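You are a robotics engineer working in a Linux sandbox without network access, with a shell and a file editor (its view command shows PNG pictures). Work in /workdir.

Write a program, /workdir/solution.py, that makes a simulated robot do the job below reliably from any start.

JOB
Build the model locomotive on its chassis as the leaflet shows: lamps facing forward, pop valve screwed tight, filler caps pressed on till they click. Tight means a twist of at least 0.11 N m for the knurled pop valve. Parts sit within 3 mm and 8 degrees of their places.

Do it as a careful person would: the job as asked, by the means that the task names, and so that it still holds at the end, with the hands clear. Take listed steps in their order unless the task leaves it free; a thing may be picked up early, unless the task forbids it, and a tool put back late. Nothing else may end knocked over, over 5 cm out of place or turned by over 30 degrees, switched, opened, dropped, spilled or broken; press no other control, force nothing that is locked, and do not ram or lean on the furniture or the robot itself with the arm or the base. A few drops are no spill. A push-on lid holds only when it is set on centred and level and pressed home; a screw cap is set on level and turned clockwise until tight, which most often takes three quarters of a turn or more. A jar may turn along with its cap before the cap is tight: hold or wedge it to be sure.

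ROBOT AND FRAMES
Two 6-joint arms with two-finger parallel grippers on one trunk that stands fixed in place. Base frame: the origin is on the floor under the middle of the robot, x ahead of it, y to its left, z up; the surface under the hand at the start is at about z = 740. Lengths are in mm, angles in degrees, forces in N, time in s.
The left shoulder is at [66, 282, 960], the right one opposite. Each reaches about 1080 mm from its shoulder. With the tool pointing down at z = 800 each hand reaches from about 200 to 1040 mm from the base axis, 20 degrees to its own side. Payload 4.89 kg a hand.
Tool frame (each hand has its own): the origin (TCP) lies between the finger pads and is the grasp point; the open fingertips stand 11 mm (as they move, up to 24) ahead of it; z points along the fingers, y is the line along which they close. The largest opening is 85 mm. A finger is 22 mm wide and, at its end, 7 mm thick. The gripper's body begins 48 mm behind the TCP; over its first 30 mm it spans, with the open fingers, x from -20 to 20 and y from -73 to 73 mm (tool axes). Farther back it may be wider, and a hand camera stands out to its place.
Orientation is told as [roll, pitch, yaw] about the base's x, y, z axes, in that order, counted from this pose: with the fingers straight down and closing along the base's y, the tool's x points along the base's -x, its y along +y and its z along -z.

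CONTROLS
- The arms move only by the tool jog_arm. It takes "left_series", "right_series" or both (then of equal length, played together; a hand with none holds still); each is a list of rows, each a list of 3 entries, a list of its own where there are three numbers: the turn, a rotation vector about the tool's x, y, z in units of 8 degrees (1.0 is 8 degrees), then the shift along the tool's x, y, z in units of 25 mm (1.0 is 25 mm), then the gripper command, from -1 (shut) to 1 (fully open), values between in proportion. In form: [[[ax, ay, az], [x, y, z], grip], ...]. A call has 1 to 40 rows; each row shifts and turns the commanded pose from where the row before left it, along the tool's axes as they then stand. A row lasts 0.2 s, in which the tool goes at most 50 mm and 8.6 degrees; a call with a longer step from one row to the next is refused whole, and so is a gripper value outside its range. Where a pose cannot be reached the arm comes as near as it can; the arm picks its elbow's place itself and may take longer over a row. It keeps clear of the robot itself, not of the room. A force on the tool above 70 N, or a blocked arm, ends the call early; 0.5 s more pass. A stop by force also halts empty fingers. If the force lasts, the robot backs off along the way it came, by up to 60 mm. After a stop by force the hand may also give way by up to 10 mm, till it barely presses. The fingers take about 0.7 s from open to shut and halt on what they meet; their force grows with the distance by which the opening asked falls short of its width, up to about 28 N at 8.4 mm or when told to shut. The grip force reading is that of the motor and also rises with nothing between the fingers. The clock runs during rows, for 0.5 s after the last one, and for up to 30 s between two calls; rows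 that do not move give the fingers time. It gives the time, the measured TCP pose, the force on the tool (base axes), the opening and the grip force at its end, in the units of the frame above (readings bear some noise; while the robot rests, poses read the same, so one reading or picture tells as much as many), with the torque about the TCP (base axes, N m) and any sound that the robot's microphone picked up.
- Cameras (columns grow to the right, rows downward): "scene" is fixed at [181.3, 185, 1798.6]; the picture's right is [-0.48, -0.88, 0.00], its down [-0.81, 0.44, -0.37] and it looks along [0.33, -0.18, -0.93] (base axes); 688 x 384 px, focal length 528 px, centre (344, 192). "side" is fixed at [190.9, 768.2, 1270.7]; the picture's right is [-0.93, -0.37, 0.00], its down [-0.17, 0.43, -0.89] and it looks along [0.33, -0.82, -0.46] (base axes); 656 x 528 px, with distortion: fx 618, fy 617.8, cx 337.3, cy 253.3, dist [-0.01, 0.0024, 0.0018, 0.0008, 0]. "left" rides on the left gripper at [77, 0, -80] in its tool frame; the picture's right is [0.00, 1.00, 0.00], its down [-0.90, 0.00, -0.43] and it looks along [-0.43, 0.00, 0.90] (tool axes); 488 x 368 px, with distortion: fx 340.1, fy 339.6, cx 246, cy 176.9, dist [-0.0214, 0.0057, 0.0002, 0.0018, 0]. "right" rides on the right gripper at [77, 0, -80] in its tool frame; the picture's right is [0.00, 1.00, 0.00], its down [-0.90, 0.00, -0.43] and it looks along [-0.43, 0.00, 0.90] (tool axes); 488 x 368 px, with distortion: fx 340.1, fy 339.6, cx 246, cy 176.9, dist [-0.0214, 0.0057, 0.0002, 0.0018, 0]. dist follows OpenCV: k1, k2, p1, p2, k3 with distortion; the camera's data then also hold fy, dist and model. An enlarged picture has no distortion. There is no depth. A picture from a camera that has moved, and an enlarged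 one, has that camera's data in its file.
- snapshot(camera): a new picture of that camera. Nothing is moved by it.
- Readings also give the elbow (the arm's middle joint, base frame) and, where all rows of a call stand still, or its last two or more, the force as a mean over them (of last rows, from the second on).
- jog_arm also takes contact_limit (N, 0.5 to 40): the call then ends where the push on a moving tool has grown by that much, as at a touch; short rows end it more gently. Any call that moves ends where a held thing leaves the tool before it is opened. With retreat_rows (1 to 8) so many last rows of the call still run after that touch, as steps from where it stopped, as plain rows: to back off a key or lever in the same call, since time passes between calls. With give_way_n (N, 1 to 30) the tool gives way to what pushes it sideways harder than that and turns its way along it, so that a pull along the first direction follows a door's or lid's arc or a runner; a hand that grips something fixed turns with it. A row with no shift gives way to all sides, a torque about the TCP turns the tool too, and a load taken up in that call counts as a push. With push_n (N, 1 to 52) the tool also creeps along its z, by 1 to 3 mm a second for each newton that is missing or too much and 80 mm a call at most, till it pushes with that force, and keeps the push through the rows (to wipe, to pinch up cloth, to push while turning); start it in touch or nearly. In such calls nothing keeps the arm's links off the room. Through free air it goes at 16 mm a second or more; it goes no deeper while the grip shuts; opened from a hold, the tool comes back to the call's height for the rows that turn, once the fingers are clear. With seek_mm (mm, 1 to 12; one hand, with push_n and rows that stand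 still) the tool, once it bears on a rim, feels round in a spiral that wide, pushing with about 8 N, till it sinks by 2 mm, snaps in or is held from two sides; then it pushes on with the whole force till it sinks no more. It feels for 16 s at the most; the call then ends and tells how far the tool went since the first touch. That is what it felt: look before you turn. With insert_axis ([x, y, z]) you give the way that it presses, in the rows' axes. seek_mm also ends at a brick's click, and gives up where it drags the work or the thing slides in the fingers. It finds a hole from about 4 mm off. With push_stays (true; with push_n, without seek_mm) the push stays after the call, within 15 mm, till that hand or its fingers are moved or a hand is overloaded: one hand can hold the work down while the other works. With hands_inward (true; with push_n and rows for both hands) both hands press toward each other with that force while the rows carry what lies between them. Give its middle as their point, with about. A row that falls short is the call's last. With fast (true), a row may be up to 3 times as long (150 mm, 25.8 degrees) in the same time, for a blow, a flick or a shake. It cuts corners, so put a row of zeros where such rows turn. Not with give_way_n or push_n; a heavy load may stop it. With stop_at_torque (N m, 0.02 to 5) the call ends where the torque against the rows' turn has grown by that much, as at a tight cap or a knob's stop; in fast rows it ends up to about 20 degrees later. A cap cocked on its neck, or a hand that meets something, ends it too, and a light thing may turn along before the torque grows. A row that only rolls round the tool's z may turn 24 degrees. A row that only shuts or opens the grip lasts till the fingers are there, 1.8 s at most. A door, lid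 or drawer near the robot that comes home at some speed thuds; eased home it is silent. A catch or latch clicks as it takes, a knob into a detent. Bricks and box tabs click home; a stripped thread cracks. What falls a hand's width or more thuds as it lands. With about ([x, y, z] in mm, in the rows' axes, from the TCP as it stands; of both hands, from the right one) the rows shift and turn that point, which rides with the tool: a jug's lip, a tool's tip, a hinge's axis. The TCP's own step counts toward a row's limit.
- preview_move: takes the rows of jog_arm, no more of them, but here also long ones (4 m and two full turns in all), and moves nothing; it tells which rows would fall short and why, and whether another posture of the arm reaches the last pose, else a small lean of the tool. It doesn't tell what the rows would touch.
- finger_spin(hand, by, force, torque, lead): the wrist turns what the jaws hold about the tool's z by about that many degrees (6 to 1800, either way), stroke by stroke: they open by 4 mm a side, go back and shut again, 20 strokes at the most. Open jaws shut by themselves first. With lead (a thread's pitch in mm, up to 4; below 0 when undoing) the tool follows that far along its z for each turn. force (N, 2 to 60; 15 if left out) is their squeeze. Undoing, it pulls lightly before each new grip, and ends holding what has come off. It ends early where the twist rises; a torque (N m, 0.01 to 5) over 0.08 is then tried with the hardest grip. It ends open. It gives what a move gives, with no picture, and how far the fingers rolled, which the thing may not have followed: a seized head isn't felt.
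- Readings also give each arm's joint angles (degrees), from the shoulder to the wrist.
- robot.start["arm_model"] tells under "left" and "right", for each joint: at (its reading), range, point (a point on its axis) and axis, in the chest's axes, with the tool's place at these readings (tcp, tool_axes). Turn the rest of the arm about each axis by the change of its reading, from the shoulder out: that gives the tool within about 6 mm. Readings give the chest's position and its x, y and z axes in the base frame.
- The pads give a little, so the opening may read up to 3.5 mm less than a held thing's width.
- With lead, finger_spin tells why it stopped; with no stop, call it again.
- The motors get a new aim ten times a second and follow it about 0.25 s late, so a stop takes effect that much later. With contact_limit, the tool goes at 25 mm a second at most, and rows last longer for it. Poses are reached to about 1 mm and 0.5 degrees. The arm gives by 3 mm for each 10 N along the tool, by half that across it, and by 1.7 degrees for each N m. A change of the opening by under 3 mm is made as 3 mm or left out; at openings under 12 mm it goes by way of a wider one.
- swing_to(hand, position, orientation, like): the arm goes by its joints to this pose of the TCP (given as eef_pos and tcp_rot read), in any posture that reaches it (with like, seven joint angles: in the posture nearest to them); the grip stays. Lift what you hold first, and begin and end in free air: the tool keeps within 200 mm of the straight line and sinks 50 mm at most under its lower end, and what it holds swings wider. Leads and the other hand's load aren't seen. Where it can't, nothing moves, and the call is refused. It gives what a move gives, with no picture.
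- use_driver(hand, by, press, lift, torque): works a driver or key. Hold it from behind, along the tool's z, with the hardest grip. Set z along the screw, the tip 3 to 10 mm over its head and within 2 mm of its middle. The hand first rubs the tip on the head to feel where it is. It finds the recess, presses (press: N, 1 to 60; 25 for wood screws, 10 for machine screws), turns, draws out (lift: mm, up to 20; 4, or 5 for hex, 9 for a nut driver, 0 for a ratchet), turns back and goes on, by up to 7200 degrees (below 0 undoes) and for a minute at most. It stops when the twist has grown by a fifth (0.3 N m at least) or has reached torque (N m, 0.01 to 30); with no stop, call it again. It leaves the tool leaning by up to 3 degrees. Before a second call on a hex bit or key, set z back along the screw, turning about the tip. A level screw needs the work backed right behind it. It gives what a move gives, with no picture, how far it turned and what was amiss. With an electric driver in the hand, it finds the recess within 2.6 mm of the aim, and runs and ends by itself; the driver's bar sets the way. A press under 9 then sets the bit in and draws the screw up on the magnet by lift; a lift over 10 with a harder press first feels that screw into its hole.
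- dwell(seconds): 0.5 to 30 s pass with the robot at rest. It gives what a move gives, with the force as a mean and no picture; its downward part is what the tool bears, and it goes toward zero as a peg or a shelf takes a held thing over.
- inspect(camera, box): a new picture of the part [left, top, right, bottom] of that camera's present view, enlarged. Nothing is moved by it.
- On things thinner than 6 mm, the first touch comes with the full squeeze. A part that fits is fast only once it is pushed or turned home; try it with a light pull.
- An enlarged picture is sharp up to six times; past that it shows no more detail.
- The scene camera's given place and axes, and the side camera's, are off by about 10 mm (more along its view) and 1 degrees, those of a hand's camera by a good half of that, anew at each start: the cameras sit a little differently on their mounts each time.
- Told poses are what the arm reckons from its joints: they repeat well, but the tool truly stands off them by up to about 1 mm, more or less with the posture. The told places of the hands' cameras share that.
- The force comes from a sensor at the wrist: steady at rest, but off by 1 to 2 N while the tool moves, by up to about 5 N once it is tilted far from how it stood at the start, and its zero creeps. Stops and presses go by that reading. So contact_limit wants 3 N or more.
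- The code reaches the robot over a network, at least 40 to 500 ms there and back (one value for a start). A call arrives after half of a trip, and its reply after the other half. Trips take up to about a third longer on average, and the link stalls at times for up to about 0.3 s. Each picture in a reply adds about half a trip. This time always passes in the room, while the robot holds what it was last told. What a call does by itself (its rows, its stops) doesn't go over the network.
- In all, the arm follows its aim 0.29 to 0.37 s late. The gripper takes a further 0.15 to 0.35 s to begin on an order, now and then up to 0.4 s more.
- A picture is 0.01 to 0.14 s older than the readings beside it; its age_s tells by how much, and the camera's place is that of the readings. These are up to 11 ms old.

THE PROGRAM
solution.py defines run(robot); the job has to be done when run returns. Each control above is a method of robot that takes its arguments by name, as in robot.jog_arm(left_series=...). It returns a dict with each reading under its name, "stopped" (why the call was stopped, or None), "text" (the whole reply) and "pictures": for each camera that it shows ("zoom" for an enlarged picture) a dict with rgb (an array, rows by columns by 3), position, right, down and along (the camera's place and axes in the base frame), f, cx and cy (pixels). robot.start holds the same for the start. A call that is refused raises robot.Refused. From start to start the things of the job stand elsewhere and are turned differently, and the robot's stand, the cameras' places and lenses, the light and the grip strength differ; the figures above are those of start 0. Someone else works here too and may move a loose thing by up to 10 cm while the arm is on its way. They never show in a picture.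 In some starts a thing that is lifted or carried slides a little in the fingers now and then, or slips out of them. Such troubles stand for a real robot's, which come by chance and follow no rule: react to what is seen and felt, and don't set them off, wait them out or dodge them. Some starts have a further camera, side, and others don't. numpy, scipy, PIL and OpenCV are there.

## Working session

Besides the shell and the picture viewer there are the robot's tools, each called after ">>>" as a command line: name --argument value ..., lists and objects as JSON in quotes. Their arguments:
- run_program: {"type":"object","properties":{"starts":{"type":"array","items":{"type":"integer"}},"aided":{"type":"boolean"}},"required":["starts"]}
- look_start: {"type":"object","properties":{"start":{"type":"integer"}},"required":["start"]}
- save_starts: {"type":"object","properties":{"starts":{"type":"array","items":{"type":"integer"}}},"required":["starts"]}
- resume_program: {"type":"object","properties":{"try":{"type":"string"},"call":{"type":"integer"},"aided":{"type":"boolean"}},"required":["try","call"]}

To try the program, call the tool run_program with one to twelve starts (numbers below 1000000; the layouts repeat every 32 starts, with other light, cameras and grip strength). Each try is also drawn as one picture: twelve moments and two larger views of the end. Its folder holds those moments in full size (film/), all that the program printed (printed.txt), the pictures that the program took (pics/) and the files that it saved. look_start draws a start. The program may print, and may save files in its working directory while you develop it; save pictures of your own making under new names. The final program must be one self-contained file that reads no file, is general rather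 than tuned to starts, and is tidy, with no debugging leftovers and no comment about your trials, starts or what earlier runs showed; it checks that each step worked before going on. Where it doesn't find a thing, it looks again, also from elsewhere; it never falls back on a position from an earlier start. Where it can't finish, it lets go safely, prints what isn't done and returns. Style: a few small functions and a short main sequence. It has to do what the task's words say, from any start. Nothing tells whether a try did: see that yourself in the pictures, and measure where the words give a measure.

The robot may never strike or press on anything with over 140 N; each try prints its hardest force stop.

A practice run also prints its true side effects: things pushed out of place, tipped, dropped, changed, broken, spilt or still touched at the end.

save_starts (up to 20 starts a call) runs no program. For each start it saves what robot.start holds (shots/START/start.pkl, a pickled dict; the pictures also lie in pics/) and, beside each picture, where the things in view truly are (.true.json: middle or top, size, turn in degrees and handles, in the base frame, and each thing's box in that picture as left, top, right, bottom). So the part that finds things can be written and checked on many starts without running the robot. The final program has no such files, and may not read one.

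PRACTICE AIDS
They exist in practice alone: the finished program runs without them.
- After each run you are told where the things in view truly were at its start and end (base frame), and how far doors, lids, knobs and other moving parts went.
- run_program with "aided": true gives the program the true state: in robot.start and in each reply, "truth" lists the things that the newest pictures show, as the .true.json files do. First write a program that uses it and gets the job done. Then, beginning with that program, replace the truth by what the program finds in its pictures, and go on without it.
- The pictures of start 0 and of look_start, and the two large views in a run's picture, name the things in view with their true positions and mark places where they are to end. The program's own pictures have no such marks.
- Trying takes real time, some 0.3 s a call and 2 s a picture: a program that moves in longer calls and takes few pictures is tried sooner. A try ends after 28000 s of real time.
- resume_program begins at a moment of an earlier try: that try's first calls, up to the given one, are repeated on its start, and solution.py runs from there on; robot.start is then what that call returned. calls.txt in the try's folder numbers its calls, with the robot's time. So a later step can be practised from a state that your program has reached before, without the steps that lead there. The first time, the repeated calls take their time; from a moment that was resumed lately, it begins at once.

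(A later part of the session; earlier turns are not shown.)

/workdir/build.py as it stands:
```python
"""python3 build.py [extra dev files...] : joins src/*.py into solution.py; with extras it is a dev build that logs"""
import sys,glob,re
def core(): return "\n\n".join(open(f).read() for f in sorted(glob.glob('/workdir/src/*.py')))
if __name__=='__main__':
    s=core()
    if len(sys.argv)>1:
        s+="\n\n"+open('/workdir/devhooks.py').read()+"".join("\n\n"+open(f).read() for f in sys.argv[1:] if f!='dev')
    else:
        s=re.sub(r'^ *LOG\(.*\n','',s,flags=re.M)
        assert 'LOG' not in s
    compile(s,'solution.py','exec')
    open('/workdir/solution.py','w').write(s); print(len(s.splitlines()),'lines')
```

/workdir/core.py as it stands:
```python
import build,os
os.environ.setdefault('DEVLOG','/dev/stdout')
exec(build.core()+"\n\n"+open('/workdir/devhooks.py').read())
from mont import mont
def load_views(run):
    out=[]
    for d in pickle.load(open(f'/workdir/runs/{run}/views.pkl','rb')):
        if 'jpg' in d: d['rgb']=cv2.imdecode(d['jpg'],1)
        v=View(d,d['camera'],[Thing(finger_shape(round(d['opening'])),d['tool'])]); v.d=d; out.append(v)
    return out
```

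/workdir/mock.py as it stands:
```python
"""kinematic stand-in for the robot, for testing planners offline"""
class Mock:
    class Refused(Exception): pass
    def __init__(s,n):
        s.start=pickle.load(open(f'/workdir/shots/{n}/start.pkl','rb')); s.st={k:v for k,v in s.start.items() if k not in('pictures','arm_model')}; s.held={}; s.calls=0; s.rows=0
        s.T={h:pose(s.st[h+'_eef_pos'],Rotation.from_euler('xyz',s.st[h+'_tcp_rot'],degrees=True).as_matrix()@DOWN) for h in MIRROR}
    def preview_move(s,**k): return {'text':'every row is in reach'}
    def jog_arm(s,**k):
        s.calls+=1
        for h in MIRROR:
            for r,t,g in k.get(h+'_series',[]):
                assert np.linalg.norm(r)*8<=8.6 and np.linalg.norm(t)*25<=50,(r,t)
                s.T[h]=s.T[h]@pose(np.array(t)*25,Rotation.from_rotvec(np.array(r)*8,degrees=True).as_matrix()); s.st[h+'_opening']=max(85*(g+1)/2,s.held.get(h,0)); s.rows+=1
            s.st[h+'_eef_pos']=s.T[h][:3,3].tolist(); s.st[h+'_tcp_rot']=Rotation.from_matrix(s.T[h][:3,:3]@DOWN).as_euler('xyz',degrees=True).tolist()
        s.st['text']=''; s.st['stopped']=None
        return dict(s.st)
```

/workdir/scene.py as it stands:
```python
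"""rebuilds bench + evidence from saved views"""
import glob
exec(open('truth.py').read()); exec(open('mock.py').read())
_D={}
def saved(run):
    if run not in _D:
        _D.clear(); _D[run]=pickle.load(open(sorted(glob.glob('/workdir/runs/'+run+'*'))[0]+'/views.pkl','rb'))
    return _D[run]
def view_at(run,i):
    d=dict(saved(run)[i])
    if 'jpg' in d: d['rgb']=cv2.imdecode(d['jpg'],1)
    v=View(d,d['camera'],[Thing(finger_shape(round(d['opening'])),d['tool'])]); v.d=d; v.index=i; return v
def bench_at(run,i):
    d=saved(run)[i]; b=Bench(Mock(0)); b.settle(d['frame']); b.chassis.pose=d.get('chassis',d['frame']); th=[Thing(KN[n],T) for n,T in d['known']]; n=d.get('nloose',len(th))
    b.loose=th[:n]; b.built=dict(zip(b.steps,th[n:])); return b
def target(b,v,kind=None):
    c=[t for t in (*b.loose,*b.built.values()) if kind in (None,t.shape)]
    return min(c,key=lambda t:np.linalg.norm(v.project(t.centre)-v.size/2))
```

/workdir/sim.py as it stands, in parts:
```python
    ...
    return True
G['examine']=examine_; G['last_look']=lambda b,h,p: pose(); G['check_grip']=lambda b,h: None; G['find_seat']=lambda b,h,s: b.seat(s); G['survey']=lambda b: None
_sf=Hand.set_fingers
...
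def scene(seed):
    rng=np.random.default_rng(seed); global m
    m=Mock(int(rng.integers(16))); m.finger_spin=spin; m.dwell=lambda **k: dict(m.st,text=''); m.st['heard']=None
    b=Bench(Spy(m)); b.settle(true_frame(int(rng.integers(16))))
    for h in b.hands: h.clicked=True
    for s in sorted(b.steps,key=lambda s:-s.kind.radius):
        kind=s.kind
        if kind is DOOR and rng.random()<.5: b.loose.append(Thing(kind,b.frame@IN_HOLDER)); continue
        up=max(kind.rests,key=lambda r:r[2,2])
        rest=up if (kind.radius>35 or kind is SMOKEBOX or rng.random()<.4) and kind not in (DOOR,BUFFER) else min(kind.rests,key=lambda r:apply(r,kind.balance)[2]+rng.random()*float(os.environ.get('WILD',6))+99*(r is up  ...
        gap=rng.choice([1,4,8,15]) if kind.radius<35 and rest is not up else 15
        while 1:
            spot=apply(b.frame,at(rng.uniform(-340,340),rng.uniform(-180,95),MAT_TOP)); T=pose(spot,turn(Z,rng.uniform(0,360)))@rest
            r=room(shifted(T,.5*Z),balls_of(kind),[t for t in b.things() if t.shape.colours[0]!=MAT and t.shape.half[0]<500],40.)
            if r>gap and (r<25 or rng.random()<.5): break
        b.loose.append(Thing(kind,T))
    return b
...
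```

```bash
cd /workdir && export OMP_NUM_THREADS=1 OPENBLAS_NUM_THREADS=1; cat o1.txt; sed -i "s/G\['survey'\]=lambda b: None/G['survey']=lambda b: None; G['look_at_chassis']=lambda b: None/; s/    for h in b.hands: h.clicked=True/    b.leaflet.shape=LEAFLET/" sim.py; sed -i "s/b.settle(d\['frame'\]);/b.settle(d['frame']); b.leaflet.shape=LEAFLET;/" scene.py; timeout 300 python3 sim.py 3; python3 build.py dev
```

```text
[  25    0 #0] ===== side tank
[  26    0 #6]   plan right cost 2.38 w 23.6 grip [-22.45   0.    31.61] leans [np.float64(30   142s grasps 24 costly [('filler cap', 5.0, 0), ('buffer', 4.0, 0)]
2214 lines
 F [0. 0. 0.]
[  27    0 #16]   weight side tank 1.68  [0. 0. 0.]
[  27    0 #21]     touch [ 0.  0. -3.  0. -0.  0.] F [0. 0. 0.] op 23.6
[  27    0 #23] ===== side tank
[  28    0 #28]   in place? side tank [0. 0. 0.] 0.0
[  28    0 #28]   in place? side tank [0. 0. 0.] 0.0
[  28    0 #28] ===== side tank
[  28    0 #32]   plan right cost 0.98 w 23.6 grip [-1.59  0.   33.04] leans [np.float64(5.0), np.float64(5.0)]
[  28    0 #39]   gripped side tank opening 23.6 of 23.6 miss [-0. -0.  0. -0. -0.  0.] F [0. 0. 0.]
[  28    0 #41]   weight side tank 1.68  [0. 0. 0.]
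[  29    0 #46]     touch [ 0.  0. -3. -0.  0. -0.] F [0. 0. 0.] op 23.6
[  29    0 #48] ===== side tank
[  29    0 #53]   in place? side tank [0. 0. 0.] 0.0
[  29    0 #53]   in place? side tank [0. 0. 0.] 0.0
[  29    0 #53] ===== filler cap
[  35    0 #57]   plan left cost 2.19 w 16.0 grip [-0.    0.   28.85] leans [np.float64(0.0), np.float64(0.0)]
[  36    0 #66]   gripped filler cap opening 16.0 of 16.0 miss [ 0.  0.  0. -0.  0. -0.] F [0. 0. 0.]
[  36    0 #68]   weight filler cap 0.06  [0. 0. 0.]
[  36    0 #73]     touch [ 0.  0. -3.  0.  0.  0.] F [0. 0. 0.] op 16.0
[  37    0 #75] ===== filler cap
[  37    0 #80]   in place? filler cap [0. 0. 2.] 0.0
[  37    0 #80]   in place? filler cap [0. 0. 2.] 0.0
[  37    0 #85]   touched 28.6 [0. 0. 0.]
[  37    0 #86]   pressed True 28.6 [0. 0. 0.]
[  37    0 #92]   in place? filler cap [0. 0. 0.] 0.0
[  37    0 #92] ===== filler cap
[  42    0 #96]   setting down filler cap 4.95 [-0.34  0.    0.94  2.71] None
[  44    0 #96]   setting down filler cap 4.95 [0.34 0.   0.94 2.71] None
[  45    0 #96]   setting down filler cap 5.63 [0. 0. 1. 6.] None
[  46    0 #96]   setting down filler cap 6.37 [0. 0. 1. 3.] None
[  47    0 #96]   as it lies 1.7
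[  47    0 #96]   plan left cost 1.7 w 13.0 grip [-22.39   0.     6.5 ] leans [np.float64(15.0), np.float64(0.0)]
[  47    0 #103]   gripped filler cap opening 13.0 of 13.0 miss [ 0. -0.  0.  0. -0.  0.] F [0. 0. 0.]
[  47    0 #105]   weight filler cap 0.06  [0. 0. 0.]
[  48    0 #111] ===== filler cap
[  51    0 #116]   setting down filler cap 4.95 [-0.34  0.    0.94  2.71] 5.01
[  51    0 #116]   plan left cost 5.01 w 16.0 grip [19.46  0.   19.75] leans [np.float64(30.0), np.float64(40.0)]
[  51    0 #123]   gripped filler cap opening 16.0 of 16.0 miss [ 0.  0.  0. -0. -0. -0.] F [0. 0. 0.]
[  51    0 #125]   weight filler cap 0.06  [0. 0. 0.]
[  52    0 #131] ===== filler cap
[  60    0 #136]   plan left cost 2.19 w 16.0 grip [-0.    0.   28.85] leans [np.float64(0.0), np.float64(0.0)]
[  60    0 #143]   gripped filler cap opening 16.0 of 16.0 miss [ 0. -0.  0. -0.  0.  0.] F [0. 0. 0.]
[  60    0 #145]   weight filler cap 0.06  [0. 0. 0.]
[  60    0 #150]     touch [-0.  0. -3. -0.  0.  0.] F [0. 0. 0.] op 16.0
[  61    0 #152] ===== filler cap
[  61    0 #157]   in place? filler cap [0. 0. 2.] 0.0
[  61    0 #157]   in place? filler cap [0. 0. 2.] 0.0
[  61    0 #162]   touched 28.6 [0. 0. 0.]
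[  61    0 #163]   pressed True 28.6 [0. 0. 0.]
[  61    0 #169]   in place? filler cap [0. 0. 0.] 0.0
[  61    0 #169] ===== boiler
[  62    0 #173]   plan left cost 2.52 w 59.9 grip [-1.05  0.   78.5 ] leans [np.float64(0.0), np.float64(0.0)]
[  62    0 #180]   gripped boiler opening 59.9 of 59.9 miss [ 0.  0.  0.  0. -0. -0.] F [0. 0. 0.]
[  62    0 #182]   weight boiler 5.45  [0. 0. 0.]
[  63    0 #187]     touch [-0.  0. -3.  0.  0.  0.] F [0. 0. 0.] op 59.9
[  63    0 #189] ===== boiler
[  63    0 #194]   in place? boiler [0. 0. 0.] 0.0
[  63    0 #194]   in place? boiler [0. 0. 0.] 0.0
[  63    0 #194] ===== smokebox
[  64    0 #198]   plan left cost 1.29 w 54.0 grip [-0.71  0.   42.17] leans [np.float64(5.0), np.float64(5.0)]
[  64    0 #205]   gripped smokebox opening 54.0 of 54.0 miss [ 0.  0.  0.  0. -0.  0.] F [0. 0. 0.]
[  64    0 #207]   weight smokebox 2.49  [0. 0. 0.]
[  64    0 #213]     touch [-0.  0. -3.  0. -0. -0.] F [0. 0. 0.] op 54.0
[  64    0 #215] ===== smokebox
[  64    0 #220]   in place? smokebox [-0.  0.  0.] 0.0
[  64    0 #220]   in place? smokebox [-0.  0.  0.] 0.0
[  64    0 #220] ===== chimney
[  66    0 #226]   plan right cost 2.52 w 23.0 grip [ 0.59  0.   37.65] leans [np.float64(10.0), np.float64(10.0)]
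[  66    0 #233]   gripped chimney opening 23.0 of 23.0 miss [ 0.  0.  0. -0. -0. -0.] F [0. 0. 0.]
[  66    0 #235]   weight chimney 0.31  [0. 0. 0.]
[  67    0 #240]     touch [-0. -0. -3. -0.  0.  0.] F [0. 0. 0.] op 23.0
[  67    0 #242] ===== chimney
[  67    0 #247]   in place? chimney [ 0.02 -0.02 -0.  ] 0.0
[  67    0 #247]   in place? chimney [ 0.02 -0.02 -0.  ] 0.0
[  67    0 #247] ===== dome
[  70    0 #253]   plan left cost 1.34 w 28.0 grip [-0.    0.   29.26] leans [np.float64(0.0), np.float64(0.0)]
[  71    0 #260]   gripped dome opening 28.0 of 28.0 miss [ 0.  0.  0. -0.  0.  0.] F [0. 0. 0.]
[  71    0 #262]   weight dome 0.39  [0. 0. 0.]
[  73    0 #268]     touch [ 0. -0. -3.  0.  0. -0.] F [0. 0. 0.] op 28.0
[  73    0 #270] ===== dome
[  73    0 #275]   in place? dome [-0.  0. -0.] 0.0
[  73    0 #275]   in place? dome [-0.  0. -0.] 0.0
[  73    0 #275] ===== pop valve
[  76    0 #281]   plan right cost 2.01 w 19.8 grip [-0.    0.   27.44] leans [np.float64(0.0), np.float64(0.0)]
[  76    0 #288]   gripped pop valve opening 19.8 of 19.8 miss [ 0. -0.  0.  0.  0.  0.] F [0. 0. 0.]
[  76    0 #290]   weight pop valve 0.12  [0. 0. 0.]
[  77    0 #295]     touch [ 0.  0. -3.  0.  0.  0.] F [0. 0. 0.] op 19.8
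[  77    0 #297] ===== pop valve
[  77    0 #302]   in place? pop valve [-0.   0.   4.5] 0.0
[  77    0 #302]   in place? pop valve [-0.   0.   4.5] 0.0
[  80    0 #302]   plan left cost 1.29 w 19.8 grip [-0.    0.   23.44] leans [np.float64(0.0), np.float64(0.0)]
[  81    0 #311]   gripped pop valve opening 19.8 of 19.8 miss [ 0.  0.  0.  0.  0. -0.] F [0. 0. 0.]
[  81    0 #312]    < finger_spin {'hand': 'left', 'by': 720, 'torque': 0.15, 'lead': 1.5} {} | rose to the torque
[  81    0 #312]   sunk 0.0 [0. 0. 0.]
[  81    0 #313]    < finger_spin {'hand': 'left', 'by': 720, 'torque': 0.15, 'lead': 1.5} {} | rose to the torque
[  81    0 #313]   sunk 0.0 [0. 0. 0.]
[  82    0 #320]   in place? pop valve [-0.  0. -0.] 0.0
[  82    0 #320] ===== smokebox door
[  94    0 #324]   setting down smokebox door 2.83 [ 0.96  0.    0.29 22.82] 2.1
[  94    0 #324]   plan left cost 2.1 w 19.0 grip [-13.85   0.   -17.32] leans [np.float64(37.0), np.float64(32.0)]
[  94    0 #331]   gripped smokebox door opening 19.0 of 19.0 miss [ 0.  0. -0.  0. -0. -0.] F [0. 0. 0.]
[  94    0 #333]   weight smokebox door 0.47  [0. 0. 0.]
[  95    0 #339] ===== smokebox door
[  97    0 #344]   plan right cost 2.5 w 13.0 grip [-0.05  0.   22.7 ] leans [np.float64(22.0), np.float64(21.0)]
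[  98    0 #353]   gripped smokebox door opening 13.0 of 13.0 miss [ 0.  0. -0.  0.  0. -0.] F [0. 0. 0.]
[  98    0 #355]   weight smokebox door 0.47  [0. 0. 0.]
[  98    0 #360]     touch [-0. -0. -3.  0.  0.  0.] F [0. 0. 0.] op 13.0
[  99    0 #362] ===== smokebox door
[  99    0 #367]   in place? smokebox door [ 0. -0.  0.] 0.0
[  99    0 #367]   in place? smokebox door [ 0. -0.  0.] 0.0
[  99    0 #367] ===== gas tank
[ 100    0 #371]   plan left cost 3.12 w 22.0 grip [-17.68   0.    34.58] leans [np.float64(30.0), np.float64(60.0)]
[ 101    0 #380]   gripped gas tank opening 22.0 of 22.0 miss [-0.  0. -0.  0.  0. -0.] F [0. 0. 0.]
[ 101    0 #382]   weight gas tank 0.36  [0. 0. 0.]
[ 101    0 #387]     touch [ 0. -0. -3.  0. -0. -0.] F [0. 0. 0.] op 22.0
[ 102    0 #389] ===== gas tank
[ 102    0 #394]   in place? gas tank [0.   0.01 0.  ] 0.0
[ 102    0 #394]   in place? gas tank [0.   0.01 0.  ] 0.0
[ 102    0 #394] ===== coal bunker
[ 102    0 #398]   plan left cost 1.32 w 7.6 grip [ 7.2   0.05 87.16] leans [np.float64(10.0), np.float64(10.0)]
[ 103    0 #405]   gripped coal bunker opening 7.6 of 7.6 miss [ 0.  0.  0.  0.  0. -0.] F [0. 0. 0.]
[ 103    0 #407]   weight coal bunker 2.34  [0. 0. 0.]
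[ 103    0 #412]     touch [ 0.  0. -3. -0. -0.  0.] F [0. 0. 0.] op 7.6
[ 103    0 #414] ===== coal bunker
[ 104    0 #419]   in place? coal bunker [-0.  0.  0.] 0.0
[ 104    0 #419]   in place? coal bunker [-0.  0.  0.] 0.0
[ 104    0 #419] ===== cab front
[ 104    0 #423]   plan left cost 1.06 w 7.6 grip [ 0.   -1.09 93.07] leans [np.float64(10.0), np.float64(10.0)]
[ 104    0 #430]   gripped cab front opening 7.6 of 7.6 miss [ 0.  0. -0.  0. -0. -0.] F [0. 0. 0.]
[ 104    0 #432]   weight cab front 1.13  [0. 0. 0.]
[ 105    0 #437]     touch [ 0.  0. -3. -0. -0. -0.] F [0. 0. 0.] op 7.6
[ 105    0 #439] ===== cab front
[ 105    0 #444]   in place? cab front [-0.  0.  0.] 0.0
[ 106    0 #444]   in place? cab front [-0.  0.  0.] 0.0
[ 106    0 #444] ===== cab roof
[ 110    0 #449]   plan left cost 1.29 w 29.6 grip [-0.    0.   28.17] leans [np.float64(0.0), np.float64(0.0)]
[ 111    0 #456]   gripped cab roof opening 29.6 of 29.6 miss [ 0.  0.  0. -0. -0.  0.] F [0. 0. 0.]
[ 111    0 #458]   weight cab roof 0.78  [0. 0. 0.]
[ 111    0 #463]     touch [ 0.  0. -3. -0. -0.  0.] F [0. 0. 0.] op 29.6
[ 111    0 #465] ===== cab roof
[ 111    0 #470]   in place? cab roof [-0.  0.  0.] 0.0
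[ 111    0 #470]   in place? cab roof [-0.  0.  0.] 0.0
[ 111    0 #470] ===== buffer
[ 115    0 #476]   as it lies 4.27
[ 115    0 #476]   plan right cost 4.03 w 21.8 grip [16.71  0.   27.23] leans [np.float64(17.0), np.float64(41.0)]
[ 115    0 #483]   gripped buffer opening 21.8 of 21.8 miss [ 0. -0.  0. -0.  0.  0.] F [0. 0. 0.]
[ 115    0 #485]   weight buffer 0.09  [0. 0. 0.]
[ 115    0 #490]     touch [-0.  0. -3. -0. -0. -0.] F [0. 0. 0.] op 21.8
[ 116    0 #492] ===== buffer
[ 116    0 #497]   in place? buffer [ 0.05  0.01 -0.  ] 0.0
[ 116    0 #497]   in place? buffer [ 0.05  0.01 -0.  ] 0.0
[ 116    0 #497] ===== buffer
[ 120    0 #503]   plan right cost 3.14 w 21.8 grip [16.08  0.   21.68] leans [np.float64(2.0), np.float64(21.0)]
[ 122    0 #513]   gripped buffer opening 21.8 of 21.8 miss [-0. -0. -0. -0. -0.  0.] F [0. 0. 0.]
[ 122    0 #515]   weight buffer 0.09  [0. 0. 0.]
[ 123    0 #520]     touch [-0.  0. -3.  0. -0.  0.] F [0. 0. 0.] op 21.8
[ 123    0 #522] ===== buffer
[ 123    0 #527]   in place? buffer [0.05 0.01 0.  ] 0.0
[ 123    0 #527]   in place? buffer [0.05 0.01 0.  ] 0.0
[ 123    0 #527] ===== lamp
[ 125    0 #532]   as it lies 2.02
[ 125    0 #532]   plan right cost 2.02 w 17.9 grip [ 1.05 11.65 31.18] leans [np.float64(30.0), np.float64(30.0)]
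[ 125    0 #539]   gripped lamp opening 17.9 of 17.9 miss [-0. -0. -0.  0.  0. -0.] F [0. 0. 0.]
[ 125    0 #541]   weight lamp 0.13  [0. 0. 0.]
[ 126    0 #547] ===== lamp
[ 128    0 #552]   plan right cost 3.58 w 17.9 grip [ 1.05  4.97 34.7 ] leans [np.float64(10.0), np.float64(10.0)]
[ 128    0 #559]   gripped lamp opening 17.9 of 17.9 miss [ 0.  0.  0. -0. -0.  0.] F [0. 0. 0.]
[ 128    0 #561]   weight lamp 0.13  [0. 0. 0.]
[ 134    0 #567]     touch [-0.  0. -3. -0. -0. -0.] F [0. 0. 0.] op 17.9
[ 134    0 #569] ===== lamp
[ 135    0 #574]   in place? lamp [-0.  0.  0.] 0.0
[ 135    0 #574]   in place? lamp [-0.  0.  0.] 0.0
[ 135    0 #574] ===== lamp
[ 136    0 #580]   setting down lamp 2.78 [0. 0. 1. 0.] 2.87
[ 136    0 #580]   plan left cost 2.87 w 15.8 grip [19.31  0.   29.26] leans [np.float64(45.0), np.float64(45.0)]
[ 136    0 #587]   gripped lamp opening 15.8 of 15.8 miss [ 0.  0. -0.  0.  0.  0.] F [0. 0. 0.]
[ 136    0 #589]   weight lamp 0.13  [0. 0. 0.]
[ 137    0 #595] ===== lamp
[ 139    0 #600]   plan left cost 2.42 w 17.9 grip [  1.05 -10.65  29.44] leans [np.float64(30.0), np.float64(30.0)]
[ 139    0 #607]   gripped lamp opening 17.9 of 17.9 miss [ 0.  0.  0. -0.  0. -0.] F [0. 0. 0.]
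[ 139    0 #609]   weight lamp 0.13  [0. 0. 0.]
[ 141    0 #615]     touch [ 0.  0. -3.  0. -0.  0.] F [0. 0. 0.] op 17.9
[ 141    0 #617] ===== lamp
[ 142    0 #622]   in place? lamp [0. 0. 0.] 0.0
[ 142    0 #622]   in place? lamp [0. 0. 0.] 0.0
```

>>> run_program --starts '[2,5,6,7,8,9]'

```text
start 2: the program ran to its end; ended at 1588 s after 840 calls; force stops 0; side effects: none; picture: runs/019_start2/film.png
truly, at the start (base frame, mm): side tank middle [460.0, 140.0, 767.0], turned 82.0 degrees; side tank middle [545.0, 22.0, 767.0], turned -140.0 degrees; green boiler middle [644.0, 265.0, 785.0], turned -45.0 degrees; black smokebox middle [973.0, -95.0, 786.0], turned 0.0 degrees; smokebox door middle [911.0, -161.0, 777.0], turned -45.0 degrees; copper capped chimney middle [1050.0, -287.0, 763.0], turned -93.0 degrees; brass dome middle [1078.0, -221.0, 755.0], turned -86.0 degrees; red gas tank middle [739.0, -168.0, 771.0], turned -77.0 degrees; cab front middle [595.0, 159.0, 797.0], turned -45.0 degrees; coal bunker middle [535.0, 219.0, 797.0], turned -45.0 degrees; cab roof middle [951.0, -330.0, 758.0], turned -87.0 degrees; front buffer middle [784.0, -190.0, 757.0], turned -135.0 degrees; white head lamp middle [851.0, -205.0, 761.0], turned -141.0 degrees; front buffer middle [791.0, -134.0, 757.0], turned 121.0 degrees; white head lamp middle [630.0, -2.0, 761.0], turned -129.0 degrees; tank filler cap middle [728.0, -40.0, 755.0], turned 65.0 degrees
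truly, at the end (base frame, mm): side tank middle [757.0, 7.0, 839.0], turned -45.0 degrees; side tank middle [813.0, 63.0, 839.0], turned -45.0 degrees; green boiler middle [789.0, 32.0, 857.0], turned -45.0 degrees; black smokebox middle [842.0, -22.0, 858.0], turned -45.0 degrees; smokebox door middle [856.0, -36.0, 855.0], turned -45.0 degrees; copper capped chimney middle [842.0, -22.0, 906.0], turned -61.0 degrees; brass dome middle [805.0, 16.0, 895.0], turned -65.0 degrees; red gas tank middle [726.0, 94.0, 843.0], turned -51.0 degrees; cab front middle [742.0, 77.0, 869.0], turned 135.0 degrees; coal bunker middle [706.0, 114.0, 869.0], turned -45.0 degrees; cab roof middle [727.0, 94.0, 919.0], turned -45.0 degrees; front buffer middle [849.0, -74.0, 807.0], turned -44.0 degrees; white head lamp middle [893.0, -15.0, 833.0], turned -45.0 degrees; front buffer middle [894.0, -29.0, 807.0], turned -45.0 degrees; white head lamp middle [835.0, -73.0, 833.0], turned -45.0 degrees; tank filler cap middle [813.0, 63.0, 858.0], turned -54.0 degrees
The locomotive is built.

start 5: the program ran to its end; ended at 2316 s after 1123 calls; force stops 0; side effects: none; picture: runs/019_start5/film.png
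truly, at the start (base frame, mm): side tank middle [614.0, 322.0, 763.0], turned 76.0 degrees; side tank middle [449.0, 96.0, 767.0], turned 91.0 degrees; green boiler middle [469.0, 290.0, 783.0], turned 56.0 degrees; black smokebox middle [680.0, -283.0, 786.0], turned -90.0 degrees; smokebox door middle [580.0, -308.0, 777.0], turned -90.0 degrees; copper capped chimney middle [576.0, -503.0, 763.0], turned 154.0 degrees; brass dome middle [817.0, -384.0, 754.0], turned 59.0 degrees; red gas tank middle [468.0, -31.0, 771.0], turned -15.0 degrees; cab front middle [583.0, 142.0, 797.0], turned -90.0 degrees; coal bunker middle [583.0, 227.0, 797.0], turned -90.0 degrees; cab roof middle [483.0, -423.0, 763.0], turned 19.0 degrees; front buffer middle [546.0, -228.0, 757.0], turned -104.0 degrees; white head lamp middle [455.0, -241.0, 761.0], turned 80.0 degrees; front buffer middle [491.0, -188.0, 757.0], turned 179.0 degrees; white head lamp middle [501.0, 63.0, 761.0], turned 47.0 degrees; tank filler cap middle [543.0, 52.0, 755.0], turned 106.0 degrees
truly, at the end (base frame, mm): side tank middle [592.0, -80.0, 839.0], turned -90.0 degrees; side tank middle [670.0, -80.0, 839.0], turned -90.0 degrees; green boiler middle [631.0, -85.0, 857.0], turned -90.0 degrees; black smokebox middle [631.0, -161.0, 858.0], turned -90.0 degrees; smokebox door middle [631.0, -182.0, 854.0], turned -90.0 degrees; copper capped chimney middle [631.0, -161.0, 906.0], turned -150.0 degrees; brass dome middle [631.0, -107.0, 895.0], turned 145.0 degrees; red gas tank middle [631.0, 3.0, 843.0], turned -87.0 degrees; cab front middle [631.0, -21.0, 869.0], turned -90.0 degrees; coal bunker middle [631.0, 31.0, 869.0], turned -90.0 degrees; cab roof middle [630.0, 2.0, 919.0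], turned 90.0 degrees; front buffer middle [663.0, -203.0, 807.0], turned -91.0 degrees; white head lamp middle [672.0, -193.0, 833.0], turned -89.0 degrees; front buffer middle [598.0, -203.0, 807.0], turned -91.0 degrees; white head lamp middle [590.0, -193.0, 833.0], turned -90.0 degrees; tank filler cap middle [670.0, -80.0, 858.0], turned 134.0 degrees
Setback: the filler cap is no longer where it was.
Setback: the pop valve has left the fingers.
Setback: the coal bunker would not go on.
Setback: the cab front is no longer where it was.
The locomotive is built.

start 6: the program ran to its end; ended at 3525 s after 1931 calls; force stops 0; side effects: none; picture: runs/019_start6/film.png
truly, at the start (base frame, mm): side tank middle [424.0, 300.0, 764.0], turned -112.0 degrees; side tank middle [426.0, 13.0, 767.0], turned -91.0 degrees; green boiler middle [661.0, 234.0, 785.0], turned 52.0 degrees; black smokebox middle [603.0, -296.0, 786.0], turned -40.0 degrees; smokebox door middle [530.0, -308.0, 777.0], turned -90.0 degrees; copper capped chimney middle [371.0, -393.0, 763.0], turned -72.0 degrees; brass dome middle [420.0, -440.0, 764.0], turned 75.0 degrees; red gas tank middle [401.0, -81.0, 771.0], turned -37.0 degrees; cab front middle [533.0, 142.0, 797.0], turned -90.0 degrees; coal bunker middle [533.0, 227.0, 797.0], turned -90.0 degrees; cab roof middle [634.0, -481.0, 748.0], turned 91.0 degrees; front buffer middle [423.0, -239.0, 757.0], turned 8.0 degrees; white head lamp middle [400.0, -191.0, 761.0], turned 84.0 degrees; front buffer middle [475.0, -48.0, 756.0], turned -87.0 degrees; white head lamp middle [457.0, -165.0, 761.0], turned 10.0 degrees; tank filler cap middle [588.0, 109.0, 755.0], turned 17.0 degrees
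truly, at the end (base frame, mm): side tank middle [542.0, -80.0, 839.0], turned -90.0 degrees; side tank middle [620.0, -80.0, 839.0], turned 90.0 degrees; green boiler middle [581.0, -85.0, 857.0], turned -90.0 degrees; black smokebox middle [580.0, -161.0, 858.0], turned -90.0 degrees; smokebox door middle [580.0, -182.0, 854.0], turned -90.0 degrees; copper capped chimney middle [580.0, -161.0, 906.0], turned -43.0 degrees; brass dome middle [581.0, -107.0, 895.0], turned -56.0 degrees; red gas tank middle [581.0, 3.0, 843.0], turned -174.0 degrees; cab front middle [581.0, -20.0, 869.0], turned -90.0 degrees; coal bunker middle [581.0, 31.0, 869.0], turned -90.0 degrees; cab roof middle [580.0, 2.0, 919.0], turned 91.0 degrees; front buffer middle [549.0, -203.0, 807.0], turned -87.0 degrees; white head lamp middle [592.0, -397.0, 757.0], turned -40.0 degrees; front buffer middle [613.0, -203.0, 807.0], turned -90.0 degrees; white head lamp middle [622.0, -192.0, 833.0], turned -90.0 degrees; tank filler cap middle [620.0, -81.0, 859.0], turned -42.0 degrees
Setback: the filler cap has left the fingers.
Setback: the pop valve has left the fingers.
Setback: the coal bunker is no longer where it was.
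Setback: the buffer has slid too far in the fingers.
Setback: the buffer has left the fingers.
Setback: the lamp has slid too far in the fingers.
Setback: the fingers did not close on the lamp.
Setback: the fingers met something on their way to the lamp.
Setback: the fingers met something on their way to the lamp.
Setback: the lamp has slid too far in the fingers.
Setback: no free way for the hand.
Setback: no free way for the hand.
Setback: the lamp is no longer where it was.
Setback: the fingers did not close on the lamp.
Stopped: the lamp could not be put on.
Not done: lamp.

start 7: the program ran to its end; ended at 1927 s after 1024 calls; force stops 0; side effects: none; picture: runs/019_start7/film.png
truly, at the start (base frame, mm): side tank middle [470.0, 134.0, 767.0], turned -45.0 degrees; side tank middle [600.0, 11.0, 767.0], turned 139.0 degrees; green boiler middle [644.0, 265.0, 785.0], turned -45.0 degrees; black smokebox middle [964.0, -109.0, 786.0], turned -148.0 degrees; smokebox door middle [863.0, -113.0, 768.0], turned 26.0 degrees; copper capped chimney middle [918.0, -184.0, 772.0], turned 12.0 degrees; brass dome middle [1084.0, -245.0, 755.0], turned 128.0 degrees; red gas tank middle [653.0, -153.0, 751.0], turned 131.0 degrees; cab front middle [595.0, 159.0, 797.0], turned -45.0 degrees; coal bunker middle [535.0, 219.0, 797.0], turned -45.0 degrees; cab roof middle [945.0, -293.0, 762.0], turned 158.0 degrees; front buffer middle [717.0, -160.0, 757.0], turned 122.0 degrees; white head lamp middle [797.0, -239.0, 761.0], turned -8.0 degrees; front buffer middle [806.0, -147.0, 756.0], turned -28.0 degrees; white head lamp middle [737.0, 201.0, 761.0], turned -62.0 degrees; tank filler cap middle [598.0, 115.0, 755.0], turned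 -45.0 degrees
truly, at the end (base frame, mm): side tank middle [758.0, 8.0, 839.0], turned 135.0 degrees; side tank middle [812.0, 63.0, 839.0], turned 135.0 degrees; green boiler middle [789.0, 32.0, 857.0], turned -45.0 degrees; black smokebox middle [842.0, -22.0, 858.0], turned -45.0 degrees; smokebox door middle [856.0, -37.0, 855.0], turned -45.0 degrees; copper capped chimney middle [842.0, -22.0, 906.0], turned 90.0 degrees; brass dome middle [804.0, 17.0, 895.0], turned 82.0 degrees; red gas tank middle [727.0, 94.0, 843.0], turned 3.0 degrees; cab front middle [742.0, 78.0, 869.0], turned 135.0 degrees; coal bunker middle [706.0, 114.0, 869.0], turned -45.0 degrees; cab roof middle [727.0, 92.0, 919.0], turned 135.0 degrees; front buffer middle [894.0, -29.0, 807.0], turned -45.0 degrees; white head lamp middle [893.0, -15.0, 833.0], turned -45.0 degrees; front buffer middle [849.0, -74.0, 807.0], turned -45.0 degrees; white head lamp middle [835.0, -73.0, 833.0], turned -45.0 degrees; tank filler cap middle [758.0, 8.0, 858.0], turned 111.0 degrees
The locomotive is built.

start 8: the program ran to its end; ended at 1520 s after 777 calls; force stops 0; side effects: none; picture: runs/019_start8/film.png
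truly, at the start (base frame, mm): side tank middle [402.0, 231.0, 767.0], turned 168.0 degrees; side tank middle [383.0, -36.0, 766.0], turned 73.0 degrees; green boiler middle [677.0, 258.0, 785.0], turned -104.0 degrees; black smokebox middle [643.0, -260.0, 786.0], turned 174.0 degrees; smokebox door middle [567.0, -236.0, 771.0], turned -1.0 degrees; copper capped chimney middle [692.0, -345.0, 763.0], turned -106.0 degrees; brass dome middle [644.0, -431.0, 755.0], turned 26.0 degrees; red gas tank middle [461.0, -252.0, 771.0], turned 38.0 degrees; cab front middle [533.0, 192.0, 797.0], turned -90.0 degrees; coal bunker middle [533.0, 277.0, 797.0], turned -90.0 degrees; cab roof middle [445.0, -383.0, 761.0], turned 162.0 degrees; front buffer middle [460.0, -105.0, 756.0], turned -74.0 degrees; white head lamp middle [455.0, -22.0, 761.0], turned 83.0 degrees; front buffer middle [388.0, -172.0, 753.0], turned 170.0 degrees; white head lamp middle [408.0, 55.0, 761.0], turned -165.0 degrees; tank filler cap middle [499.0, 125.0, 755.0], turned 10.0 degrees
truly, at the end (base frame, mm): side tank middle [541.0, -30.0, 839.0], turned -90.0 degrees; side tank middle [619.0, -30.0, 839.0], turned 90.0 degrees; green boiler middle [580.0, -35.0, 857.0], turned -90.0 degrees; black smokebox middle [580.0, -111.0, 858.0], turned -90.0 degrees; smokebox door middle [580.0, -131.0, 855.0], turned -90.0 degrees; copper capped chimney middle [580.0, -111.0, 906.0], turned 62.0 degrees; brass dome middle [581.0, -57.0, 895.0], turned 39.0 degrees; red gas tank middle [580.0, 53.0, 843.0], turned 56.0 degrees; cab front middle [580.0, 30.0, 869.0], turned -90.0 degrees; coal bunker middle [580.0, 81.0, 869.0], turned -90.0 degrees; cab roof middle [580.0, 53.0, 919.0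], turned -90.0 degrees; front buffer middle [612.0, -152.0, 807.0], turned -90.0 degrees; white head lamp middle [622.0, -142.0, 833.0], turned -90.0 degrees; front buffer middle [549.0, -152.0, 807.0], turned -87.0 degrees; white head lamp middle [539.0, -142.0, 833.0], turned -90.0 degrees; tank filler cap middle [541.0, -30.0, 858.0], turned 178.0 degrees
The locomotive is built.

start 9: the program ran to its end; ended at 1648 s after 833 calls; force stops 0; side effects: none; picture: runs/019_start9/film.png
truly, at the start (base frame, mm): side tank middle [603.0, 344.0, 758.0], turned 142.0 degrees; side tank middle [466.0, 61.0, 767.0], turned -36.0 degrees; green boiler middle [703.0, 211.0, 785.0], turned 5.0 degrees; black smokebox middle [703.0, -269.0, 786.0], turned -55.0 degrees; smokebox door middle [580.0, -308.0, 777.0], turned -90.0 degrees; copper capped chimney middle [677.0, -419.0, 772.0], turned 43.0 degrees; brass dome middle [639.0, -484.0, 755.0], turned 144.0 degrees; red gas tank middle [506.0, -61.0, 771.0], turned 111.0 degrees; cab front middle [583.0, 142.0, 797.0], turned -90.0 degrees; coal bunker middle [583.0, 227.0, 797.0], turned -90.0 degrees; cab roof middle [463.0, -394.0, 761.0], turned -152.0 degrees; front buffer middle [484.0, -291.0, 756.0], turned 5.0 degrees; white head lamp middle [456.0, -193.0, 761.0], turned 47.0 degrees; front buffer middle [510.0, -236.0, 756.0], turned 0.0 degrees; white head lamp middle [441.0, -154.0, 761.0], turned -65.0 degrees; tank filler cap middle [551.0, 35.0, 755.0], turned 99.0 degrees
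truly, at the end (base frame, mm): side tank middle [591.0, -79.0, 839.0], turned 90.0 degrees; side tank middle [669.0, -79.0, 839.0], turned 90.0 degrees; green boiler middle [630.0, -84.0, 857.0], turned -90.0 degrees; black smokebox middle [630.0, -160.0, 858.0], turned -89.0 degrees; smokebox door middle [630.0, -180.0, 855.0], turned -89.0 degrees; copper capped chimney middle [630.0, -160.0, 906.0], turned 66.0 degrees; brass dome middle [631.0, -106.0, 895.0], turned -10.0 degrees; red gas tank middle [631.0, 3.0, 843.0], turned -103.0 degrees; cab front middle [631.0, -20.0, 869.0], turned -90.0 degrees; coal bunker middle [631.0, 32.0, 869.0], turned -90.0 degrees; cab roof middle [630.0, 2.0, 919.0], turned 90.0 degrees; front buffer middle [599.0, -202.0, 807.0], turned -90.0 degrees; white head lamp middle [671.0, -191.0, 833.0], turned -90.0 degrees; front buffer middle [662.0, -202.0, 807.0], turned -90.0 degrees; white head lamp middle [589.0, -191.0, 833.0], turned -90.0 degrees; tank filler cap middle [669.0, -80.0, 859.0], turned 166.0 degrees
The locomotive is built.
```

```bash
cd /workdir; for r in 018_start1 018_start3 018_start4 018_start13 019_start2 019_start5 019_start6 019_start7 019_start8 019_start9; do echo -n "$r: "; ./L $r | grep "touched\|pressed\| sunk " | awk '{printf "%s %s %s | ", $2,$3,($2=="pressed"?$4:"")}'; echo; done;  W=260 ./L 019_start6 | grep "finger_spin\|heard" | head -20
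```

```text
018_start1: touched 31.6  | pressed True 30.2 | touched 31.7  | pressed True 30.2 | sunk 2.6  | sunk 3.6  | sunk 3.5  | 
018_start3: touched 31.69  | pressed True 30.19 | touched 31.72  | pressed True 31.52 | sunk 2.4  | sunk 2.9  | sunk 2.8  | 
018_start4: touched 31.36  | pressed True 31.16 | touched 31.36  | pressed True 31.16 | sunk 1.6  | sunk 2.1  | sunk 2.0  | 
018_start13: touched 31.98  | pressed True 30.48 | touched 31.76  | pressed True 30.36 | sunk 1.6  | sunk 2.3  | sunk 2.3  | 
019_start2: touched 31.25  | pressed True 30.05 | touched 30.05  | pressed True 29.85 | sunk 2.2  | sunk 3.3  | sunk 3.3  | 
019_start5: touched 30.66  | pressed True 29.66 | touched 31.15  | pressed True 29.55 | sunk 1.8  | sunk 2.9  | sunk 2.9  | 
019_start6: touched 31.53  | pressed True 31.33 | touched 31.73  | pressed True 31.43 | touched 31.54  | pressed True 30.34 | sunk 1.3  | sunk 1.4  | sunk 1.3  | 
019_start7: touched 31.6  | pressed True 30.2 | touched 31.63  | pressed True 30.23 | sunk 2.7  | sunk 4.2  | sunk 4.2  | 
019_start8: touched 31.23  | pressed True 30.03 | touched 31.11  | pressed True 29.81 | sunk 2.2  | sunk 3.9  | sunk 3.9  | 
019_start9: touched 31.8  | pressed True 31.6 | touched 31.9  | pressed True 30.4 | sunk 1.6  | sunk 2.3  | sunk 2.8  | 
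800#230 < jog_arm {} {'heard': 'snap'} | heard: snap
943#350 < jog_arm {'push_n': 34, 'insert_axis': [0.00, -0.00, 0.99]} {'heard': 'snap'} | heard: snap
1274#586 < finger_spin {'hand': 'right', 'by': 720, 'torque': 0.15, 'lead': 1.5} {'fingers rolled': 720.0, 'strokes': 6} | fingers rolled: 720.0 / strokes: 6
1301#587 < finger_spin {'hand': 'right', 'by': 720, 'torque': 0.15, 'lead': 1.5} {'stopped': 'the twist at the wrist rose to the torque asked for', 'fingers rolled': 352.0, 'strokes': 5} | fingers rolled: 352.0 / strokes: 5 / stopped: the twist at the wrist ro
1310#588 < finger_spin {'hand': 'right', 'by': 720, 'torque': 0.15, 'lead': 1.5} {'stopped': 'the twist at the wrist rose to the torque asked for', 'fingers rolled': 1.0, 'strokes': 2} | fingers rolled: 1.0 / strokes: 2 / stopped: the twist at the wrist rose t
```

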